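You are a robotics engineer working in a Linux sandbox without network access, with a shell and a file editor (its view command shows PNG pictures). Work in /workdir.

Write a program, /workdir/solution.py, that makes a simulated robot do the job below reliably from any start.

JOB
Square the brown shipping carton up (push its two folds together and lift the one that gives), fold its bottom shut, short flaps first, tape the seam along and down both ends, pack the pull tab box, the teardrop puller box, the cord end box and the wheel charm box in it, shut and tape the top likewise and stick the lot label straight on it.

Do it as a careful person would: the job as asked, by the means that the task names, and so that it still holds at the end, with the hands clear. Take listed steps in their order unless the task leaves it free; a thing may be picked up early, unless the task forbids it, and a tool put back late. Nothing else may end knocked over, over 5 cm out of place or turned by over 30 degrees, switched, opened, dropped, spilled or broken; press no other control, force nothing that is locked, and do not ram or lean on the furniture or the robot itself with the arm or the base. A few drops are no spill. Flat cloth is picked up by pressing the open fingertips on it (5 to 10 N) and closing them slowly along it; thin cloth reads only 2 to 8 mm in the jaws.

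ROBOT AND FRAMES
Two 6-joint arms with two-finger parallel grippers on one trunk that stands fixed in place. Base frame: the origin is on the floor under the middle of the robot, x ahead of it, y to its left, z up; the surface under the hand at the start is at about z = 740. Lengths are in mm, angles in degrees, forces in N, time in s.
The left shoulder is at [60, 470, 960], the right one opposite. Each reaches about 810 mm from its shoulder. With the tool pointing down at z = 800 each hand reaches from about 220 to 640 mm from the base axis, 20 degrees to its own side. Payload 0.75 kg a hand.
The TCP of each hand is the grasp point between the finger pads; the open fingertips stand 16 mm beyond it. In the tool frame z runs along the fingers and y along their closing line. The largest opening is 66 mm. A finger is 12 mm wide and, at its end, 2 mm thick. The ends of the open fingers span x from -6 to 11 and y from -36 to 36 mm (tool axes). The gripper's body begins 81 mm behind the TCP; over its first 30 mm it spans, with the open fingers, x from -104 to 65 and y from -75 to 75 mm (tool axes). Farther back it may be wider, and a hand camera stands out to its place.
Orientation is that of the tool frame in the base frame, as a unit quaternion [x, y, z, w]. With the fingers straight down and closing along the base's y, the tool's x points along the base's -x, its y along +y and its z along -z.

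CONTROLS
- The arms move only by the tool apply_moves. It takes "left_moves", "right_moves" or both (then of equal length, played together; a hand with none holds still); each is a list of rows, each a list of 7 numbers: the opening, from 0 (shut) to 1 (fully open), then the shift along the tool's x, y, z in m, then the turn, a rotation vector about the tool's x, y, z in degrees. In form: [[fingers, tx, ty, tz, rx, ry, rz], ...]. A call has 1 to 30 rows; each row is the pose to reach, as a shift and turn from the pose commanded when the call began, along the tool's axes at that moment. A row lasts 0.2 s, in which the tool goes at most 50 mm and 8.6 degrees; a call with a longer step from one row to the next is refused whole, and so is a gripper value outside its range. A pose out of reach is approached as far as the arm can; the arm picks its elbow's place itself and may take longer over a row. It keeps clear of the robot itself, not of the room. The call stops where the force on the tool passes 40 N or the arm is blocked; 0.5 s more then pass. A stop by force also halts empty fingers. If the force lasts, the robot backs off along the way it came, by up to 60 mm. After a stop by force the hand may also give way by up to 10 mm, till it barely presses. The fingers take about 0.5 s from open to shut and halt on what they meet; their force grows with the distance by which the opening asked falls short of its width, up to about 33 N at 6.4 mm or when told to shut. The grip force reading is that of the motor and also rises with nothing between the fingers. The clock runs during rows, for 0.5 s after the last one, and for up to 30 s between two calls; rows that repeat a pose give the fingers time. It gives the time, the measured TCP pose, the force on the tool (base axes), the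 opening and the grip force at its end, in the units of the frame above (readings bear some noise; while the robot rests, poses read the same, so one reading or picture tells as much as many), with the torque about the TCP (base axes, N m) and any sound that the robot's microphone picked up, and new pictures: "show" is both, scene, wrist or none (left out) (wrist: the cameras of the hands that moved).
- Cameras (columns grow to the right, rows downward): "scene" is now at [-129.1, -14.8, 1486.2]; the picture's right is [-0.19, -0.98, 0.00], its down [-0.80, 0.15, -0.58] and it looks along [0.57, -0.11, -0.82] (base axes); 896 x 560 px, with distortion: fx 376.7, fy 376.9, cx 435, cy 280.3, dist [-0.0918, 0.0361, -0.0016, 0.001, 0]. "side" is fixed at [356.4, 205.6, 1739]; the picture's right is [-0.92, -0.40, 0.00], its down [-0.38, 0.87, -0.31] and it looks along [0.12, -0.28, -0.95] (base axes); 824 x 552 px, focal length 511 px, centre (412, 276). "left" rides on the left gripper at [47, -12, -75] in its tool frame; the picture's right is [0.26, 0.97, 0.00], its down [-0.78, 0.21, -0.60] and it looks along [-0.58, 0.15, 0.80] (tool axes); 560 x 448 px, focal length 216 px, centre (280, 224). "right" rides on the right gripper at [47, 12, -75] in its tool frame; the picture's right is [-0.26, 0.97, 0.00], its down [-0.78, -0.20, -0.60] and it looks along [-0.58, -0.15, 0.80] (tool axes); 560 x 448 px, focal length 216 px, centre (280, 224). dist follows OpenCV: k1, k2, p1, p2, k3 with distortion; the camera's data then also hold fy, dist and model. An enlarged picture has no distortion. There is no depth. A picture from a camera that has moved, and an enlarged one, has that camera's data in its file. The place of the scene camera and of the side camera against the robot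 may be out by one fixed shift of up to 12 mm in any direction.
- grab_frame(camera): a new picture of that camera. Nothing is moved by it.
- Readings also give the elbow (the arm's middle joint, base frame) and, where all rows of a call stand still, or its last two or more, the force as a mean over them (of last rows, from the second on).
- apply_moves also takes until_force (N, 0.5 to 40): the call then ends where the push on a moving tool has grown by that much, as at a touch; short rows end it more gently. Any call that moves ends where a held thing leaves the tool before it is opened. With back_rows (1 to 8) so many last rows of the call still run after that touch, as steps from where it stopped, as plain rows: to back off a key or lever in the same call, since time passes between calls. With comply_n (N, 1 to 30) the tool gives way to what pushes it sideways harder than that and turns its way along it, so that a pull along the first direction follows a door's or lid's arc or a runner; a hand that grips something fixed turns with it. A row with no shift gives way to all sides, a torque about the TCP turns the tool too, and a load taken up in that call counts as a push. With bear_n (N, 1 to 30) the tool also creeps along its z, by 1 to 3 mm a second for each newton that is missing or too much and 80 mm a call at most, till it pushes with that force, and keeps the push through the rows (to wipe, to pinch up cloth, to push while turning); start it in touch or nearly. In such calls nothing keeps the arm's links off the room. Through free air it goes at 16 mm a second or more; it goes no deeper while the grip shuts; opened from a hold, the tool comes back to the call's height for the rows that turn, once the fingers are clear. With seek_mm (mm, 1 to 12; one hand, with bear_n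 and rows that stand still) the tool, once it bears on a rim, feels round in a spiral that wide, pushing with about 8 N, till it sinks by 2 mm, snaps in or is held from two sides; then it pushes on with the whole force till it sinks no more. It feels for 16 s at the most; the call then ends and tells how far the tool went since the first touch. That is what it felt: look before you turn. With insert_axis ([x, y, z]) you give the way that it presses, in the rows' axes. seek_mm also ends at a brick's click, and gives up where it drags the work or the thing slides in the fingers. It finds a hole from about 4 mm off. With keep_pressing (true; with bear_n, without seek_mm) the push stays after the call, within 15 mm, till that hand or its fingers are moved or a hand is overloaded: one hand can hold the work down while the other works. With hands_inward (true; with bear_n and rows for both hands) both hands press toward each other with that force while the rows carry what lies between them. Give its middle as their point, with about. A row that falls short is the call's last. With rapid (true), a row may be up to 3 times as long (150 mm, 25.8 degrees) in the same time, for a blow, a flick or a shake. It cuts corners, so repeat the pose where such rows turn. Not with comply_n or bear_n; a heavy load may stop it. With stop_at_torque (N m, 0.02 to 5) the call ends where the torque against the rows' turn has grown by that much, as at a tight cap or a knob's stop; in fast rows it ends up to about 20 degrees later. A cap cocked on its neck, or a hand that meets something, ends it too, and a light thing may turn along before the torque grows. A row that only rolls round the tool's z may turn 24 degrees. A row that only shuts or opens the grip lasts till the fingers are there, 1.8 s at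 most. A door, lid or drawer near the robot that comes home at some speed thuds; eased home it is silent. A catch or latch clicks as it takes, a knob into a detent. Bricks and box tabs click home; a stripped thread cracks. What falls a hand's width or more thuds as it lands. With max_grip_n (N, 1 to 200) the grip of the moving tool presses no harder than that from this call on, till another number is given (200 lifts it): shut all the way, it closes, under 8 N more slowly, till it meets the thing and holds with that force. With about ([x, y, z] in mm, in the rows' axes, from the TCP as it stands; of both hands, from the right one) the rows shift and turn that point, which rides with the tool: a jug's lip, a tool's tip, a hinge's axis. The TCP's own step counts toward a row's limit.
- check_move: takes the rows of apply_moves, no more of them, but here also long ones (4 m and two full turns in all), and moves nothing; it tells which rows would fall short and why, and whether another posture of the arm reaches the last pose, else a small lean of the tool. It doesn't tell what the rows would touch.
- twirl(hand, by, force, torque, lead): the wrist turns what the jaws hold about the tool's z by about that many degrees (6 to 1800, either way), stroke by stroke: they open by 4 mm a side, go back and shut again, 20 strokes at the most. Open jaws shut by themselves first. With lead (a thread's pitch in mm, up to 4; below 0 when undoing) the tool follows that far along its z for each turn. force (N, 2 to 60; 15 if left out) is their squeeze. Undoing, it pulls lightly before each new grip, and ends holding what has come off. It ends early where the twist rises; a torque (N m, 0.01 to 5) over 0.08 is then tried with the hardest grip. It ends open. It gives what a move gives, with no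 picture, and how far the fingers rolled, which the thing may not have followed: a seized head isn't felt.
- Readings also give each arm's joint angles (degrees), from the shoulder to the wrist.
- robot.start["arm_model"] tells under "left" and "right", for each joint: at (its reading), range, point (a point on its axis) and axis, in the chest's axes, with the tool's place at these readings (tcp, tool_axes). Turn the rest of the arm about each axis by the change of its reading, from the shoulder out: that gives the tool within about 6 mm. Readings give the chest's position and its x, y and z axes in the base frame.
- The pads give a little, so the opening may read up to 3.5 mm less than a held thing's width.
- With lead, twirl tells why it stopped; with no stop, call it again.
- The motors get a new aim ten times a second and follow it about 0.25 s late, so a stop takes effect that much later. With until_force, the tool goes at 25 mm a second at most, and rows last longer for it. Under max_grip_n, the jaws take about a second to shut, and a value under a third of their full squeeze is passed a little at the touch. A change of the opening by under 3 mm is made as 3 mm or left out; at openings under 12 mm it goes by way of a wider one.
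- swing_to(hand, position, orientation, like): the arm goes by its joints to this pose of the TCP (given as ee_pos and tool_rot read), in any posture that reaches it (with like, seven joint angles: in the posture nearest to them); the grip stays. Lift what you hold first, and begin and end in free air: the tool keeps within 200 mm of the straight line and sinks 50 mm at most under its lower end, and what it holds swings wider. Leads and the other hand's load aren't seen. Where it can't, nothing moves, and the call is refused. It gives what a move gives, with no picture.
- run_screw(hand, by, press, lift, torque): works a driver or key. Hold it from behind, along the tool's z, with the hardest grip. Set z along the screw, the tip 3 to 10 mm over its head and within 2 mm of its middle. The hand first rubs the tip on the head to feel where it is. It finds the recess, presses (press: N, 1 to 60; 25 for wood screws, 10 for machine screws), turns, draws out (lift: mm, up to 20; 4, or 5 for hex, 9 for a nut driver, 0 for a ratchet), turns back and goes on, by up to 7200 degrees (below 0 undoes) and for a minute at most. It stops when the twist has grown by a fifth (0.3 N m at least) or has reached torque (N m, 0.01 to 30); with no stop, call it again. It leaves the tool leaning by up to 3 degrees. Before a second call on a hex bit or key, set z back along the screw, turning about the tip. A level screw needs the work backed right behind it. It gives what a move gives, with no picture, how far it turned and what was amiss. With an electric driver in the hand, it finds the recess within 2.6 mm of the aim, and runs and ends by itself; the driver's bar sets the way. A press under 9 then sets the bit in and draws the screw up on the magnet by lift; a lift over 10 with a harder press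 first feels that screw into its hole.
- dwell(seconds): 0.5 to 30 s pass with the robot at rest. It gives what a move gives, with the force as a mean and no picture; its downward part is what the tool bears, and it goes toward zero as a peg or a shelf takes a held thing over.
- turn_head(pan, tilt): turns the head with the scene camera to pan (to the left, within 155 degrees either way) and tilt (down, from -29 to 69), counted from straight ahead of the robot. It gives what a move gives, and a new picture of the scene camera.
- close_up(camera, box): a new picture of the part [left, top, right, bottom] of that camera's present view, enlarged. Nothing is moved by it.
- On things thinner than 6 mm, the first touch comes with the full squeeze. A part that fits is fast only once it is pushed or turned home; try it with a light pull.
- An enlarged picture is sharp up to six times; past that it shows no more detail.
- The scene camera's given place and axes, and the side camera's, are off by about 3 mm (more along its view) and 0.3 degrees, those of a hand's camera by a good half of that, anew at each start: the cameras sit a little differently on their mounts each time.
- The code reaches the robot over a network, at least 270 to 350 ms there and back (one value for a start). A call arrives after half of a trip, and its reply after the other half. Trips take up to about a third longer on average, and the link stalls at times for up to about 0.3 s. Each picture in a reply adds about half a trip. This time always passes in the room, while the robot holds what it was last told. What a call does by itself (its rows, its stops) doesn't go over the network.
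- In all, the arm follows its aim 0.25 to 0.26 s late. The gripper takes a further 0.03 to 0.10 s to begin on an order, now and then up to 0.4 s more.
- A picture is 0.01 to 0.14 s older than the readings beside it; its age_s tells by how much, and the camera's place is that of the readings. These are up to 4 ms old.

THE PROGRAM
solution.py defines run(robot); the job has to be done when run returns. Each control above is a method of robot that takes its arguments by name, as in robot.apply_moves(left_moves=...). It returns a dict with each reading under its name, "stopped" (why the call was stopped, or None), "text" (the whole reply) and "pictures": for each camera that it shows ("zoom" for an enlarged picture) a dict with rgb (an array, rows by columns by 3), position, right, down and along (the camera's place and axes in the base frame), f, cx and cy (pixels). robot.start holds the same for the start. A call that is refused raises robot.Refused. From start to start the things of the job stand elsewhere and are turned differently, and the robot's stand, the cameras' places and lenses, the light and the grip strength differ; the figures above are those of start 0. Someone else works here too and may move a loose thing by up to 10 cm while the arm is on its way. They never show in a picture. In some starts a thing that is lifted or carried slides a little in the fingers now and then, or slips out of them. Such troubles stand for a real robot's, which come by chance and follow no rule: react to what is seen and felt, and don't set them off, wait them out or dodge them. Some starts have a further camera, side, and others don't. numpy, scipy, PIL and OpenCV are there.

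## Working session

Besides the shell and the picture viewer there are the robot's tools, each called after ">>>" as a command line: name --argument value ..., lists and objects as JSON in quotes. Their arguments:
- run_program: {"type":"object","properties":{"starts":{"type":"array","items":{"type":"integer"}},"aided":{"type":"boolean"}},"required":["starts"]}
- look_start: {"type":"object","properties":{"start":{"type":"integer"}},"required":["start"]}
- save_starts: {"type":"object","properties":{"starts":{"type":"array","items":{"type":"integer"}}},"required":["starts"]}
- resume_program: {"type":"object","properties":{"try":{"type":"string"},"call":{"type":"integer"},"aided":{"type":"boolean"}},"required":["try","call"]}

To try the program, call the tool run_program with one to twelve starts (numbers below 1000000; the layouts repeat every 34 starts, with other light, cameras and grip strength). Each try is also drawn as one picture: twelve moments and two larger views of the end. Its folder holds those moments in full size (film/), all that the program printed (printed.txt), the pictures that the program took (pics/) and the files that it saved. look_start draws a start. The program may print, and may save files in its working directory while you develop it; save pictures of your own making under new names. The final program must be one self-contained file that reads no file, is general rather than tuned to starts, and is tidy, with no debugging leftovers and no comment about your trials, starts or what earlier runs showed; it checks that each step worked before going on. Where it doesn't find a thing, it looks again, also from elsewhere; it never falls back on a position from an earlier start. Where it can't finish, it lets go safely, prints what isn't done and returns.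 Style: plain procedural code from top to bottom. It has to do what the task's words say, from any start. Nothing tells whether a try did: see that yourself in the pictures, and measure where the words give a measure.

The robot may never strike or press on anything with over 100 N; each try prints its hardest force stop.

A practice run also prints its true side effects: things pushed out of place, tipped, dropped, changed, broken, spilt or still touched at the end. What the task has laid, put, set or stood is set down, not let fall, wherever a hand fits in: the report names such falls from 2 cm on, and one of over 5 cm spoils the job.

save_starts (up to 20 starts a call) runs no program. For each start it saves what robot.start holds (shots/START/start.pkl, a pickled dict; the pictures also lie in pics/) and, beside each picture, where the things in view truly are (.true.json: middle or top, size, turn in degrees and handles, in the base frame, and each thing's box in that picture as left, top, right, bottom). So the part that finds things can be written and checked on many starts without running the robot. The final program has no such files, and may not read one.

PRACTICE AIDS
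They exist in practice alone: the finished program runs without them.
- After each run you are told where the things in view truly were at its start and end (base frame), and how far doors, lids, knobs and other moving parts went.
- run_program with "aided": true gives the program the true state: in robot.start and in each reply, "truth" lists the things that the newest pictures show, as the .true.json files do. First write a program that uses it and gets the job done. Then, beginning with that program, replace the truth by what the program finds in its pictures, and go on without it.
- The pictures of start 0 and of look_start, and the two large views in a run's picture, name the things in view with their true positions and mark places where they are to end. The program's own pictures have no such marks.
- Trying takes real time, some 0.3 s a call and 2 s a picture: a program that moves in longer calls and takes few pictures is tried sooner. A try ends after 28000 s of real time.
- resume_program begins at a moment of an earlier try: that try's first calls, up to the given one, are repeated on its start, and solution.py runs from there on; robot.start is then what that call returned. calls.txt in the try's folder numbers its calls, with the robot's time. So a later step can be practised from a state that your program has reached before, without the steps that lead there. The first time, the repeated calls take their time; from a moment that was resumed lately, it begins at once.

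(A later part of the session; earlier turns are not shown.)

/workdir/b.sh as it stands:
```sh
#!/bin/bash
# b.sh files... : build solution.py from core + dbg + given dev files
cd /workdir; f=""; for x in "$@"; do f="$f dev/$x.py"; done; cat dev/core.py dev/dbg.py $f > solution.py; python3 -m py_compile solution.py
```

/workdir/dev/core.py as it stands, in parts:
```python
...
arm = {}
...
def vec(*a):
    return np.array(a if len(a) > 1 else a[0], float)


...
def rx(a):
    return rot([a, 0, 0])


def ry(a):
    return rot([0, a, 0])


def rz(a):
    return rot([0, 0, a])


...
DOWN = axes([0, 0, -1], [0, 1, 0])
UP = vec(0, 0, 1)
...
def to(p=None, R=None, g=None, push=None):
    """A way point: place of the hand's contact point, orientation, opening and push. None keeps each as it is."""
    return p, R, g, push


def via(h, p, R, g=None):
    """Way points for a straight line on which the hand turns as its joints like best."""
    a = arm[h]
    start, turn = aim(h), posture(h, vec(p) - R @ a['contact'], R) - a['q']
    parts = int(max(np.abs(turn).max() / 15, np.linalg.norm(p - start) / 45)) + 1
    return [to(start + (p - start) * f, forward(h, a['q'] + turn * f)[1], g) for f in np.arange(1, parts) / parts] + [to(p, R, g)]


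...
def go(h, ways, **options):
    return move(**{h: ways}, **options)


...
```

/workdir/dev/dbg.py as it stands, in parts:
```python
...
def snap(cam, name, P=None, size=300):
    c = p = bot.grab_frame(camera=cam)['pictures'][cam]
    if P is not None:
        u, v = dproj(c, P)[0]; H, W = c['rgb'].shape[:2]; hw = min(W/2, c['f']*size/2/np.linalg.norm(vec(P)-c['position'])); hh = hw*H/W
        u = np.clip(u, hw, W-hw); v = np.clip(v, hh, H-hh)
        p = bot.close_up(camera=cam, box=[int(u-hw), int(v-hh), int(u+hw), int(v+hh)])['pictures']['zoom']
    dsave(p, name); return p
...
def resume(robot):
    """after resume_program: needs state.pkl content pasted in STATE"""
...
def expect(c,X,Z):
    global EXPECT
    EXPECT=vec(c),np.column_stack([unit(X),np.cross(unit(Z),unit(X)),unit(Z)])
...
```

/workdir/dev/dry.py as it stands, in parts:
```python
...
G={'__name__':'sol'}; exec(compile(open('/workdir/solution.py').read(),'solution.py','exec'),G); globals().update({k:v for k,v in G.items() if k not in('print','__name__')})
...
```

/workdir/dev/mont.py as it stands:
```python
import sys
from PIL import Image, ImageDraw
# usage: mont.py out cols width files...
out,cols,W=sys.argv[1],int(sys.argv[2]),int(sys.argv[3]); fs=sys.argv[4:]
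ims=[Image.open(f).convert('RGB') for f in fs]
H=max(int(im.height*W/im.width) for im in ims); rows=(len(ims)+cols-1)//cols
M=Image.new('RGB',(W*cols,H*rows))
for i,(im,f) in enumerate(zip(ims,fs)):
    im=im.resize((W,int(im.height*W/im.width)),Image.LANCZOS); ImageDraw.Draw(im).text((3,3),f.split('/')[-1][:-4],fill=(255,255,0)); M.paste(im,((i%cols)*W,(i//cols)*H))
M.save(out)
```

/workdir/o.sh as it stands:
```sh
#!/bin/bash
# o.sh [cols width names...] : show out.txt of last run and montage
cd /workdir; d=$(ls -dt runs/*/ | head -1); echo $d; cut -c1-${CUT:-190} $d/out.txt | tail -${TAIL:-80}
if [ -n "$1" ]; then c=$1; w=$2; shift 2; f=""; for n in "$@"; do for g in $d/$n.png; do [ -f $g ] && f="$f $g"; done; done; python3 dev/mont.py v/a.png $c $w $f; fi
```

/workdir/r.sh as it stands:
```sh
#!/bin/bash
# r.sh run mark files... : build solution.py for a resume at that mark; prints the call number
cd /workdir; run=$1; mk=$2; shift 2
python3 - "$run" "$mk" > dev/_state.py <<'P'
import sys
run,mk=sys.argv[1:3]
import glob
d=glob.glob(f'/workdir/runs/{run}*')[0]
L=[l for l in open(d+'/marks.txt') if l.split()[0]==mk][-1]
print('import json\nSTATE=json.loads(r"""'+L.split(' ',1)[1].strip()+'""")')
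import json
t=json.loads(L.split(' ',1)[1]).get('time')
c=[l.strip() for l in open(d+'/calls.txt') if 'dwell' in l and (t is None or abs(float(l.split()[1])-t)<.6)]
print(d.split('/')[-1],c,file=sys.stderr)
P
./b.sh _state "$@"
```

```bash
cd /workdir && CUT=150 TAIL=90 ./o.sh 1 600 dh | sed 's/Z \[[^]]*\] n[0-9]* //'
```

```text
runs/041_start29/
   carton [381.4 -31.5 861.2] X [-0.01, 1.0, 0.0] e1.6 bw=93 lbf=73 lw=87 rbf=89 rw=87
   carton [380.8 -31.6 861.3] X [0.0, 1.0, 0.0] e1.5 bw=93 lbf=105 lw=87 rbf=89
   carton [380.8 -31.5 861.3] X [0.0, 1.0, -0.0] e1.5 bw=93 lbf=106 lw=87 rbf=89
48 t=360 r aim [ 352.  -123.4  949.2] err [0.8 2.1 5.4] rot [ 0.9 -1.3  0.3] F [-8.2 -2.   4.8] w 2.5
   carton [381.1 -31.2 861.2] X [-0.0, 1.0, -0.0] e1.8 bw=93 fbf=45 lbf=108 lw=87 rbf=89 rw=87
78 t=365 r aim [ 366.8 -123.5  920.1] err [2.4 0.4 5. ] rot [ 0.7 -0.4 -0.4] F [-8.2 -2.3  6.2] w 2.5 J [ 22.3  37.5  99.   83.1  89.4 -58. ]
   carton [380.8 -31.8 862. ] X [0.0, 1.0, 0.01] e1.7 bw=92 fbf=77 lbf=89 lw=88 rbf=89 rw=88
   carton [379.4 -32.5 861.2] X [-0.01, 1.0, 0.0] e1.1 bw=92 fbf=40 lbf=88 lw=88 rbf=89 rw=88
   carton [379.4 -32.5 861.2] X [-0.01, 1.0, 0.0] e1.1 bw=92 fbf=40 lbf=88 lw=88 rbf=89 rw=88
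48 t=386 r aim [ 409.  -124.2  949.2] err [ 3.1 -0.5  3.3] rot [ 0.7  0.7 -0.5] F [2.6 1.3 7.2] w 2.5
   carton [377.9 -32.3 861.8] X [-0.01, 1.0, 0.0] e1.1 bbf=46 bw=92 fbf=39 lbf=88 lw=88 rbf=89 rw=88
72 t=389 r aim [ 395.9 -124.3  926.5] err [ 2.1 -0.9  3.1] rot [ 0.5  0.5 -0.6] F [3.1 0.6 7.3] w 2.5 J [ 33.   19.5 132.7 144.1  58.4 -57.3]
   carton [377.9 -32.6 861.1] X [0.0, 1.0, -0.0] e1.4 bbf=71 bw=91 fbf=39 lbf=88 lw=89 rbf=89 rw=89
   carton [377.8 -32.6 861.3] X [0.0, 1.0, -0.0] e1.3 bbf=71 bw=91 fbf=39 lbf=88 lw=89 rbf=89 rw=89
 t=395 l aim [374.9  37.4 932. ] err [-0.2 -4.5  6.8] rot [-0.7 -0.2  0.1] F [-5.1  4.4  4.5] w 65.9
   carton [378.3 -33.  861.2] X [-0.0, 1.0, 0.0] e0.9 bbf=71 bw=91 fbf=62 lbf=88 lw=89 rbf=89 rw=89
   carton [382.  -42.  861.1] X [0.07, 1.0, 0.0] e2.1 bbf=68 bw=93 fbf=57 lbf=89 lw=87 rbf=89 rw=87
 t=402 l aim [377.9  37.4 913. ] err [ 3.2 -5.8 16.1] rot [-1.7 -0.8  0.4] F [ 3.2 -2.2 14.2] w 65.9
   carton [382.3 -42.1 861.2] X [0.08, 1.0, 0.0] e1.9 bbf=76 bw=93 fbf=73 lbf=89 lw=87 rbf=89 rw=87
```

```bash
cd /workdir
cat > dev/e20.py <<'E'
def run(robot):
    resume(robot); expect([381,-42,861],[0,1,0],-UP)
    a=arm['right']; a['contact']=vec(2.5,0,0); o=vec(507,-491,769); G=rz(7)
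    go('right',via('right',vec(380,-330,1000),DOWN,1))
    snap('side','g0',o+G@vec(60,0,0),300); snap('scene','g1',o+G@vec(60,0,0),300)
    for k,(p,R) in enumerate([(o+G@vec(170,-40,70),G@DOWN),(o+G@vec(120,-130,60),rx(-30)@rz(90)@DOWN@ry(0)),(o+G@vec(100,70,70),rx(10)@rz(-70)@DOWN)]):
        go('right',via('right',p+[0,0,60],R)); go('right',to(p)); snap('right',f'g{k+2}',o+G@vec(130,-35,0),170); go('right',to(p+[0,0,60]))
E
./r.sh 041 shut e20; python3 dev/dry.py
```

```text
L [7] r [ 681. -510.  899.] [ -2.  61.  18.  -4.  98. -12.] miss 33 elbow 3 j2 margin 1
L [7] r [ 681. -510.  839.] [ -2.  64.  18.  -4.  93. -12.] miss 39 elbow 3 j1 margin 0
L [7] r [ 681. -510.  899.] [ -2.  61.  18.  -4.  98. -12.] miss 33 elbow 3 j1 margin 0
L [7] r [ 642. -605.  889.] [ -2.  55.  36. -35.  86. -93.] miss 28 elbow 3 j1 margin 0
L [7] r [ 642. -605.  829.] [ -2.  60.  41. -35.  79. -88.] elbow 36
L [7] r [ 642. -605.  889.] [ -2.  55.  35. -34.  87. -93.] elbow 35
L [7] r [ 598. -409.  899.] [ 3. 41. 56.  2. 82. 55.] elbow 35
dry done041_start29 ['267 405.8 s dwell']
```

```bash
cd /workdir && python3 - <<'E'
s=open('dev/e20.py').read()
s=s.replace("[(o+G@vec(170,-40,70),G@DOWN),(o+G@vec(120,-130,60),rx(-30)@rz(90)@DOWN@ry(0)),(o+G@vec(100,70,70),rx(10)@rz(-70)@DOWN)]","[(o+G@vec(130,-40,60),ry(-20)@rz(150)@DOWN),(o+G@vec(120,-100,50),ry(-30)@rz(90)@DOWN),(o+G@vec(130,30,50),ry(-30)@rz(-90)@DOWN)]")
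open('dev/e20.py','w').write(s)
E
./r.sh 041 shut e20; python3 dev/dry.py
```

```text
dry done041_start29 ['267 405.8 s dwell']
```

>>> resume_program --try "041_start29" --call 267 --aided true

```text
start 29: the program ran to its end; ended at 439 s after 20 calls; force stops 0; side effects: lot carton back bottom is still touched; lot carton front bottom is still touched; picture: runs/042_start29/film.png
truly, at the start (base frame, mm): pull tab box middle [355.0, 142.0, 757.0], turned -127.0 degrees; brown shipping carton inside top [474.0, -34.0, 818.0], turned -92.0 degrees; teardrop puller box middle [342.0, 263.0, 757.0], turned 54.0 degrees; cord end box middle [557.0, 146.0, 757.0], turned -133.0 degrees; wheel charm box middle [495.0, 263.0, 757.0], turned 129.0 degrees; lot label middle [654.0, 215.0, 815.0], turned -90.0 degrees; brown shipping carton left bottom flap middle [435.0, 2.0, 748.0], turned to 0.0 degrees (shut 90.0, open 0.0); brown shipping carton front bottom flap middle [430.0, -33.0, 742.0], turned to 0.0 degrees (shut 90.0, open 0.0); brown shipping carton back bottom flap middle [425.0, -182.0, 751.0], turned to 0.0 degrees (shut 90.0, open 0.0); brown shipping carton right bottom flap middle [428.0, -218.0, 744.0], turned to -0.0 degrees (shut 90.0, open 0.0); brown shipping carton left wall middle [515.0, 0.0, 748.0], turned to 2.0 degrees (shut 90.0, open 0.0); brown shipping carton back wall middle [509.0, -185.0, 751.0], turned to 178.0 degrees (shut 90.0, open 0.0); brown shipping carton left top flap middle [595.0, -3.0, 748.0], turned to 0.0 degrees (shut 90.0, open 0.0); label feeder middle [680.0, 215.0, 777.0], turned -90.0 degrees; brown shipping carton front top flap middle [597.0, -38.0, 742.0], turned to 0.0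 degrees (shut 90.0, open 0.0)
truly, at the end (base frame, mm): brown shipping carton middle [306.0, -34.0, 861.0], turned -93.0 degrees; pull tab box middle [355.0, 142.0, 757.0], turned -127.0 degrees; brown shipping carton inside top [383.0, -39.0, 901.0], turned -93.0 degrees; teardrop puller box middle [342.0, 263.0, 757.0], turned 54.0 degrees; cord end box middle [561.0, 175.0, 757.0], turned -135.0 degrees; wheel charm box middle [495.0, 263.0, 757.0], turned 129.0 degrees; lot label middle [654.0, 215.0, 815.0], turned -90.0 degrees; brown shipping carton left bottom flap middle [386.0, 31.0, 904.0], turned to 89.4 degrees (shut 90.0, open 0.0); brown shipping carton left wall middle [390.0, 69.0, 861.0], turned to 87.4 degrees (shut 90.0, open 0.0); brown shipping carton front bottom flap middle [344.0, -37.0, 916.0], turned to 77.0 degrees (shut 90.0, open 0.0); brown shipping carton back bottom flap middle [422.0, -48.0, 914.0], turned to 79.9 degrees (shut 90.0, open 0.0); brown shipping carton back wall middle [459.0, -50.0, 861.0], turned to 92.6 degrees (shut 90.0, open 0.0); red tape gun middle [507.0, -491.0, 769.0], turned 7.0 degrees; brown shipping carton left top flap middle [390.0, 69.0, 781.0], turned to 1.0 degrees (shut 90.0, open 0.0); brown shipping carton right bottom flap middle [380.0, -116.0, 904.0], turned to 89.4 degrees (shut 90.0, open 0.0); brown shipping carton front top flap middle [306.0, -34.0, 778.0], turned to -0.0 degrees (shut 90.0, open 0.0)
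truly, parts that move: brown shipping carton left bottom flap turns from 90 (shut) to 0 (open) degrees: 0 at the start, 0 to 108.4 on the way, 89.4 at the end; brown shipping carton front bottom flap turns from 90 (shut) to 0 (open) degrees: 0 at the start, -1.3 to 77 on the way, 77 at the end; brown shipping carton back bottom flap turns from 90 (shut) to 0 (open) degrees: 0 at the start, 0 to 79.9 on the way, 79.9 at the end; brown shipping carton right bottom flap turns from 90 (shut) to 0 (open) degrees: -0 at the start, -0 to 89.4 on the way, 89.4 at the end; brown shipping carton left wall turns from 90 (shut) to 0 (open) degrees: 2 at the start, 2 to 88.9 on the way, 87.4 at the end; brown shipping carton back wall turns from 90 (shut) to 0 (open) degrees: 178 at the start, 91.1 to 178 on the way, 92.6 at the end; brown shipping carton left top flap turns from 90 (shut) to 0 (open) degrees: 0 at the start, 0 to 1.1 on the way, 1 at the end; brown shipping carton front top flap turns from 90 (shut) to 0 (open) degrees: 0 at the start, 0 to 1.2 on the way, -0 at the end
```

```bash
cd /workdir && CUT=150 TAIL=90 ./o.sh 3 500 g0 g1 g2 g3 g4
```

```text
runs/042_start29/cut: runs/042_start29//out.txt: No such file or directory
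```

View /workdir/v/a.png

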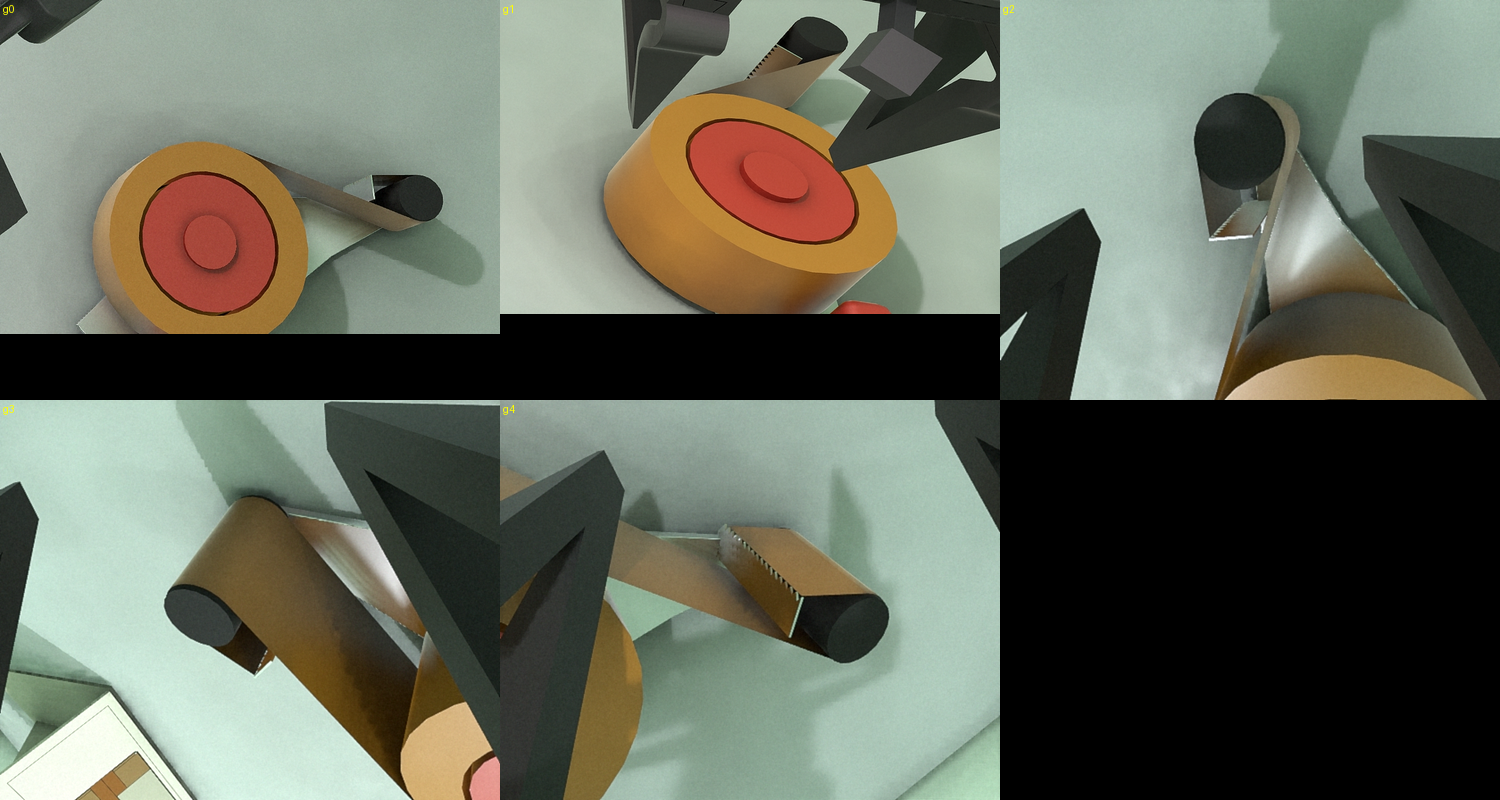

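```bash
cd /workdir; ls; ls dev; wc -l dev/*.py
```

```text
__pycache__
b.sh
dev
o.sh
pics
r.sh
runs
shots
solution.py
start0
v
_state.py
c1.py
cal1.py
core.py
dbg.py
dry.py
e1.py
e10.py
e11.py
e12.py
e13.py
e14.py
e15.py
e16.py
e17.py
e18.py
e19.py
e2.py
e20.py
e3.py
e4.py
e5.py
e6.py
e7.py
e8.py
e9.py
fitk.py
fric.py
kin.py
lay.py
lib0.py
mont.py
off.py
offl.py
ol.py
rect.py
    2 dev/_state.py
   30 dev/c1.py
   55 dev/cal1.py
  335 dev/core.py
  121 dev/dbg.py
   41 dev/dry.py
   13 dev/e1.py
   14 dev/e10.py
   16 dev/e11.py
   19 dev/e12.py
   26 dev/e13.py
   29 dev/e14.py
   33 dev/e15.py
   35 dev/e16.py
   33 dev/e17.py
   27 dev/e18.py
   18 dev/e19.py
   14 dev/e2.py
    7 dev/e20.py
   17 dev/e3.py
   18 dev/e4.py
   15 dev/e5.py
   20 dev/e6.py
   43 dev/e7.py
   16 dev/e8.py
   39 dev/e9.py
   18 dev/fitk.py
   31 dev/fric.py
   14 dev/kin.py
   20 dev/lay.py
  137 dev/lib0.py
   10 dev/mont.py
   12 dev/off.py
   17 dev/offl.py
   10 dev/ol.py
   18 dev/rect.py
 1323 total
```

```bash
cd /workdir; cat dev/core.py
```

```text
import numpy as np
import cv2
from scipy.optimize import least_squares
from scipy.spatial.transform import Rotation

HANDS = ('left', 'right')
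JOINTS = [0, 1, 3, 4, 5, 6]
TABLE = 740.0

# Joint servos: stiffness (N m / rad), droop under the arm's weight (deg / N m), friction band (deg).
STIFFNESS = np.array([65, 265, 230, 10, 37, 10.0])
DROOP = np.array([0, .11, .11, .35, .15, 0])
FRICTION = np.array([.13, .25, .48, .2, .25, .24])
FRICTION_PER_LOAD = np.array([0, .055, 0, .1, .1, 0])

bot = None
arm = {}
latest = {}


class GiveUp(Exception):
    """A step could not be finished."""


# ---------------------------------------------------------------- geometry

def vec(*a):
    return np.array(a if len(a) > 1 else a[0], float)


def unit(v):
    return vec(v) / np.linalg.norm(v)


def rot(v):
    return Rotation.from_rotvec(np.radians(vec(v))).as_matrix()


def rotvec(R):
    return np.degrees(Rotation.from_matrix(R).as_rotvec())


def rx(a):
    return rot([a, 0, 0])


def ry(a):
    return rot([0, a, 0])


def rz(a):
    return rot([0, 0, a])


def axes(z, y):
    """Tool orientation with the fingers along z and the closing line nearest to y."""
    z = unit(z)
    y = unit(vec(y) - z * (vec(y) @ z))
    return np.column_stack([np.cross(y, z), y, z])


def sind(a):
    return np.sin(np.radians(a))


def cosd(a):
    return np.cos(np.radians(a))


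DOWN = axes([0, 0, -1], [0, 1, 0])
UP = vec(0, 0, 1)


# ---------------------------------------------------------------- arms

def forward(h, q):
    """Tool place, tool axes, and the joints' points and axes at these true joint angles."""
    a = arm[h]
    R, t, points, lines = np.eye(3), a['chest'].copy(), [], []
    for c, u, K, angle in zip(a['points'], a['axes'], a['cross'], np.radians(q - a['zero'])):
        points.append(R @ c + t)
        lines.append(R @ u)
        Q = np.eye(3) + np.sin(angle) * K + (1 - np.cos(angle)) * K @ K
        t = t + R @ (c - Q @ c)
        R = R @ Q
    return R @ a['tcp'] + t, R @ a['tool'], vec(points), vec(lines)


def joint_step(state, p, R):
    """Joint change (deg) that takes the arm from this state toward a pose, and how far off it is."""
    p0, R0, points, lines = state
    miss = np.r_[p - p0, np.radians(rotvec(R @ R0.T)) * 200]
    J = np.vstack([np.cross(lines, p0 - points).T, lines.T * 200])
    return np.degrees(J.T @ np.linalg.solve(J @ J.T + 30 * np.eye(6), miss)), np.linalg.norm(miss)


def inverse(h, p, R, q):
    for _ in range(25):
        step, miss = joint_step(forward(h, q), p, R)
        if miss < .1:
            break
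        q = np.clip(q + step * min(1, 15 / np.abs(step).max()), *arm[h]['range'])
    return q, miss


def posture(h, p, R):
    """Joint angles for a tool pose, with the wrist bent the usual way."""
    wrist = p - 200 * R[:, 2] - arm[h]['points'][1]
    waist = np.degrees(np.arctan2(wrist[1], wrist[0])) * arm[h]['axes'][0][2]
    found = [inverse(h, p, R, vec(waist, 15, 90, forearm, 60, roll)) for forearm in (0, -100, 100) for roll in (0, -120, 120)]
    return min(found, key=lambda f: max(f[1], .5) + 5 * (f[0][4] < 0))[0]


def weight_torque(p, R, points, lines):
    torque = np.cross(lines, p - 120 * R[:, 2] - points)[:, 2] * .012
    torque[:3] += np.cross(lines, (points[2] + points[4]) / 2 - points)[:3, 2] * .01
    torque[1] += np.cross(lines[1], points[2] - points[1])[2] * .008
    return torque


def command_for(h, p, R, push):
    """The pose to command so that the soft arm gets to (p, R) and pushes there with that force."""
    a = arm[h]
    q, _ = inverse(h, p, R, a['q'])
    a['side'] = np.clip(a['side'] + (q - a['q']) / .08, -1, 1)
    a['trim'] *= np.exp(-np.abs(q - a['q']).max() / 40)
    a['q'] = q
    p0, R0, points, lines = forward(h, q)
    weight = weight_torque(p0, R0, points, lines)
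    torque = np.cross(lines, p0 + R0 @ a['contact'] - points) @ push / 1000
    torque += np.cross(lines, p0 + R0 @ a['load_at'] - points)[:, 2] * a['load'] / 1000
    lead = DROOP * weight + a['side'] * (FRICTION + FRICTION_PER_LOAD * np.abs(weight))
    p1, R1, _, _ = forward(h, q - a['offset'] + lead + a['trim'] + np.degrees(torque / STIFFNESS))
    return p + p1 - p0, R1 @ R0.T @ R


def take_readings(reply):
    """Notes a reply; the hands' poses are corrected by the joints' offsets."""
    latest.clear()
    latest.update(reply)
    for h in HANDS:
        a = arm[h]
        a['read'] = vec(reply[h + '_ee_pos']), Rotation.from_quat(reply[h + '_tool_rot']).as_matrix()
        q = vec(reply[h + '_joint angles'])[JOINTS]
        (p0, R0, _, _), (p1, R1, _, _) = forward(h, q), forward(h, q + a['offset'])
        a.update(at=a['read'][0] + p1 - p0, facing=R1 @ R0.T @ a['read'][1], angles=q + a['offset'],
                 force=vec(reply[h + '_wrist_force']), width=reply[h + '_gripper_width'])
    return reply


def sensed(h):
    """The force on the hand's contact point, reckoned mainly from the joints that have little friction."""
    a = arm[h]
    p, R, points, lines = forward(h, a['angles'] - a['offset'])
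    torque = np.cross(lines, p - points) @ a['force'] / 1000 + lines @ vec(latest[h + '_torque'])
    torque += np.cross(lines, p + R @ a['load_at'] - points)[:, 2] * a['load'] / 1000
    friction = np.radians(FRICTION + FRICTION_PER_LOAD * np.abs(weight_torque(p, R, points, lines))) * STIFFNESS
    levers = np.cross(lines, p + R @ a['contact'] - points) / 1000
    return np.linalg.lstsq(levers / friction[:, None], torque / friction + .6 * a['side'], rcond=None)[0]


def adopt(h):
    """Plan on from where the hand is read to be."""
    a = arm[h]
    a.update(p=a['at'].copy(), R=a['facing'].copy(), q=a['angles'].copy(), push=np.zeros(3),
             side=np.zeros(6), trim=np.zeros(6))


def swing(h, p, R, like=None):
    """Free move by the joints; it also makes the commanded pose known."""
    a = arm[h]
    q = a['angles'] if like is None else vec(like)
    p0, R0, _, _ = forward(h, q)
    for f in np.linspace(.125, 1, 8):
        q, _ = inverse(h, p0 + (vec(p) - p0) * f, rot(rotvec(R @ R0.T) * f) @ R0, q)
    p1, R1, _, _ = forward(h, q - a['offset'])
    take_readings(bot.swing_to(hand=h, position=p1.tolist(), orientation=Rotation.from_matrix(R1).as_quat().tolist(),
                               like=np.insert(q - a['offset'], 2, 0).tolist()))
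    adopt(h)
    a.update(sent=(p1, R1), p=vec(p), R=R)
    if latest['stopped']:
        a['sent'] = a['read']


def start_arms(robot):
    global bot
    bot = robot
    for h in HANDS:
        m = robot.start['arm_model'][h]
        pick = lambda key: vec([m[key][j] for j in JOINTS])
        lines = vec([unit(u) for u in pick('axis')])
        arm[h] = dict(chest=vec(robot.start['chest position']), points=pick('point'), axes=lines, zero=pick('at'),
                      cross=[np.cross(np.eye(3), u) for u in lines], range=pick('range').T, tcp=vec(m['tcp']),
                      tool=vec(m['tool_axes']).T, contact=vec(2.5, 0, 16), load=0.0, load_at=np.zeros(3),
                      offset=np.zeros(6), g=min(1.0, robot.start[h + '_gripper_width'] / 66))
    take_readings(robot.start)


def to(p=None, R=None, g=None, push=None):
    """A way point: place of the hand's contact point, orientation, opening and push. None keeps each as it is."""
    return p, R, g, push


def via(h, p, R, g=None):
    """Way points for a straight line on which the hand turns as its joints like best."""
    a = arm[h]
    start, turn = aim(h), posture(h, vec(p) - R @ a['contact'], R) - a['q']
    parts = int(max(np.abs(turn).max() / 15, np.linalg.norm(p - start) / 45)) + 1
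    return [to(start + (p - start) * f, forward(h, a['q'] + turn * f)[1], g) for f in np.arange(1, parts) / parts] + [to(p, R, g)]


def aim(h):
    """Where the hand's contact point is meant to be."""
    return arm[h]['p'] + arm[h]['R'] @ arm[h]['contact']


def point(h):
    """Where the hand's contact point is read to be."""
    return arm[h]['at'] + arm[h]['facing'] @ arm[h]['contact']


def send(rows, **options):
    """Plays rows of commanded poses, {hand: [(p, R, g)]}. False if the robot stopped on the way."""
    fine = {h: [] for h in rows}
    before = {h: arm[h]['sent'] for h in rows}
    for i in range(len(next(iter(rows.values())))):
        parts = int(max(max(np.linalg.norm(rows[h][i][0] - before[h][0]) / 48,
                            np.linalg.norm(rotvec(before[h][1].T @ rows[h][i][1])) / 8.4) for h in rows)) + 1
        for h in rows:
            (p0, R0), (p, R, g) = before[h], rows[h][i]
            fine[h] += [(p0 + (p - p0) * k / parts, R0 @ rot(rotvec(R0.T @ R) * k / parts), g) for k in range(1, parts + 1)]
            before[h] = p, R
    count = len(next(iter(fine.values())))
    for i in range(0, count, 30):
        moves = {}
        for h in fine:
            p0, R0 = arm[h]['sent']
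            moves[h + '_moves'] = [list(map(float, np.r_[g, R0.T @ (p - p0) / 1000, rotvec(R0.T @ R)]))
                                   for p, R, g in fine[h][i:i + 30]]
            arm[h]['sent'] = fine[h][min(i + 30, count) - 1][:2]
        take_readings(bot.apply_moves(**moves, **options))
        if latest['stopped'] or 'out of reach' in latest['text']:
            print('stopped:', latest['stopped'] or 'out of reach')
            for h in HANDS:
                adopt(h)
                arm[h]['sent'] = arm[h]['read']
            return False
    return True


def move(left=None, right=None, step=35, turn=7, **options):
    """Takes the hands through their way points, leg by leg together; step and turn are per row."""
    ways = {h: w if isinstance(w, list) else [w] for h, w in zip(HANDS, (left, right)) if w is not None}
    rows = {h: [] for h in ways}
    for i in range(max(map(len, ways.values()))):
        legs, count = {}, 1
        for h in ways:
            a = arm[h]
            p, R, g, push = ways[h][i] if i < len(ways[h]) else to()
            shift = np.zeros(3) if p is None else vec(p) - aim(h)
            spin = np.zeros(3) if R is None else rotvec(a['R'].T @ R)
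            more = np.zeros(3) if push is None else vec(push) - a['push']
            a['g'] = a['g'] if g is None else g
            legs[h] = aim(h), shift, a['R'], spin, a['push'], more
            count = max(count, np.linalg.norm(shift) / step, np.linalg.norm(spin) / turn, np.linalg.norm(more) / 4)
        count = int(np.ceil(count - 1e-6))
        for h, (p, shift, R, spin, push, more) in legs.items():
            a = arm[h]
            for f in np.arange(1, count + 1) / count:
                a['R'] = R @ rot(spin * f)
                a['p'] = p + shift * f - a['R'] @ a['contact']
                a['push'] = push + more * f
                rows[h].append(command_for(h, a['p'], a['R'], a['push']) + (a['g'],))
    return send(rows, **options)


def go(h, ways, **options):
    return move(**{h: ways}, **options)


def settle(*hands, within=1.0, tries=3):
    """Trims the commands of free hands until the readings agree with the plan."""
    for _ in range(tries):
        off = [h for h in hands if np.linalg.norm(point(h) - aim(h)) > within]
        if not off:
            break
        for h in off:
            a = arm[h]
            p, R, points, lines = forward(h, a['angles'])
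            miss, _ = joint_step((a['at'], a['facing'], points, lines), a['p'], a['R'])
            way = np.where(np.abs(miss) > .05, np.sign(miss), a['side'])
            a['trim'] += np.clip(miss * np.where(way * a['side'] > .5, 1, .4), -3, 3)
            a['side'] = way
        move(**{h: [to(), to()] for h in off})


def give(h, direction):
    """Millimetres that the hand's contact point yields per newton along a direction."""
    p, R, points, lines = forward(h, arm[h]['q'])
    lever = np.cross(lines, p + R @ arm[h]['contact'] - points) @ direction
    return np.sum(lever ** 2 / STIFFNESS) / 1000


def feel(ways, reach=40, hold=3, firm=4.5):
    """Steps the hands on, {hand: direction}, until each meets something; it then rests there with a light push."""
    todo, gone, free = list(ways), dict.fromkeys(ways, 0), {}
    while todo and min(gone[h] for h in todo) < reach:
        steps = {h: np.clip(6 * give(h, ways[h]), 3, 8) for h in todo}
        if not move(**{h: to(aim(h) + steps[h] * ways[h]) for h in todo}, step=8):
            return False
        for h in list(todo):
            gone[h] += steps[h]
            force = -arm[h]['force'] @ ways[h]
            free[h] = min(free.get(h, 7), force) if h in free else np.clip(force, 2, 7)
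            lag = (aim(h) - point(h)) @ ways[h]
            print('   lag', h, round(lag, 1), point(h), arm[h]['force'])
            if force > max(free[h], 2) + firm and lag > 0:
                todo.remove(h)
                arm[h]['p'] = arm[h]['p'] - lag * ways[h]
                arm[h]['q'] = inverse(h, arm[h]['p'], arm[h]['R'], arm[h]['q'])[0]
                arm[h]['push'] = hold * ways[h]
    move(**{h: to() for h in ways})
    return not todo
def press(pushes, tries=4, within=2.0):
    """Lets the hands, {hand: force}, go on along their forces until they are held up, and keeps those forces."""
    move(**{h: [to(push=f), to()] for h, f in pushes.items()})
    for _ in range(tries):
        ahead = {h: (point(h) - aim(h)) @ unit(f) for h, f in pushes.items()}
        if max(map(abs, ahead.values())) < within:
            return True
        if not move(**{h: [to(aim(h) + ahead[h] * unit(f)), to()] for h, f in pushes.items()}, step=8):
            return False
    return False
```

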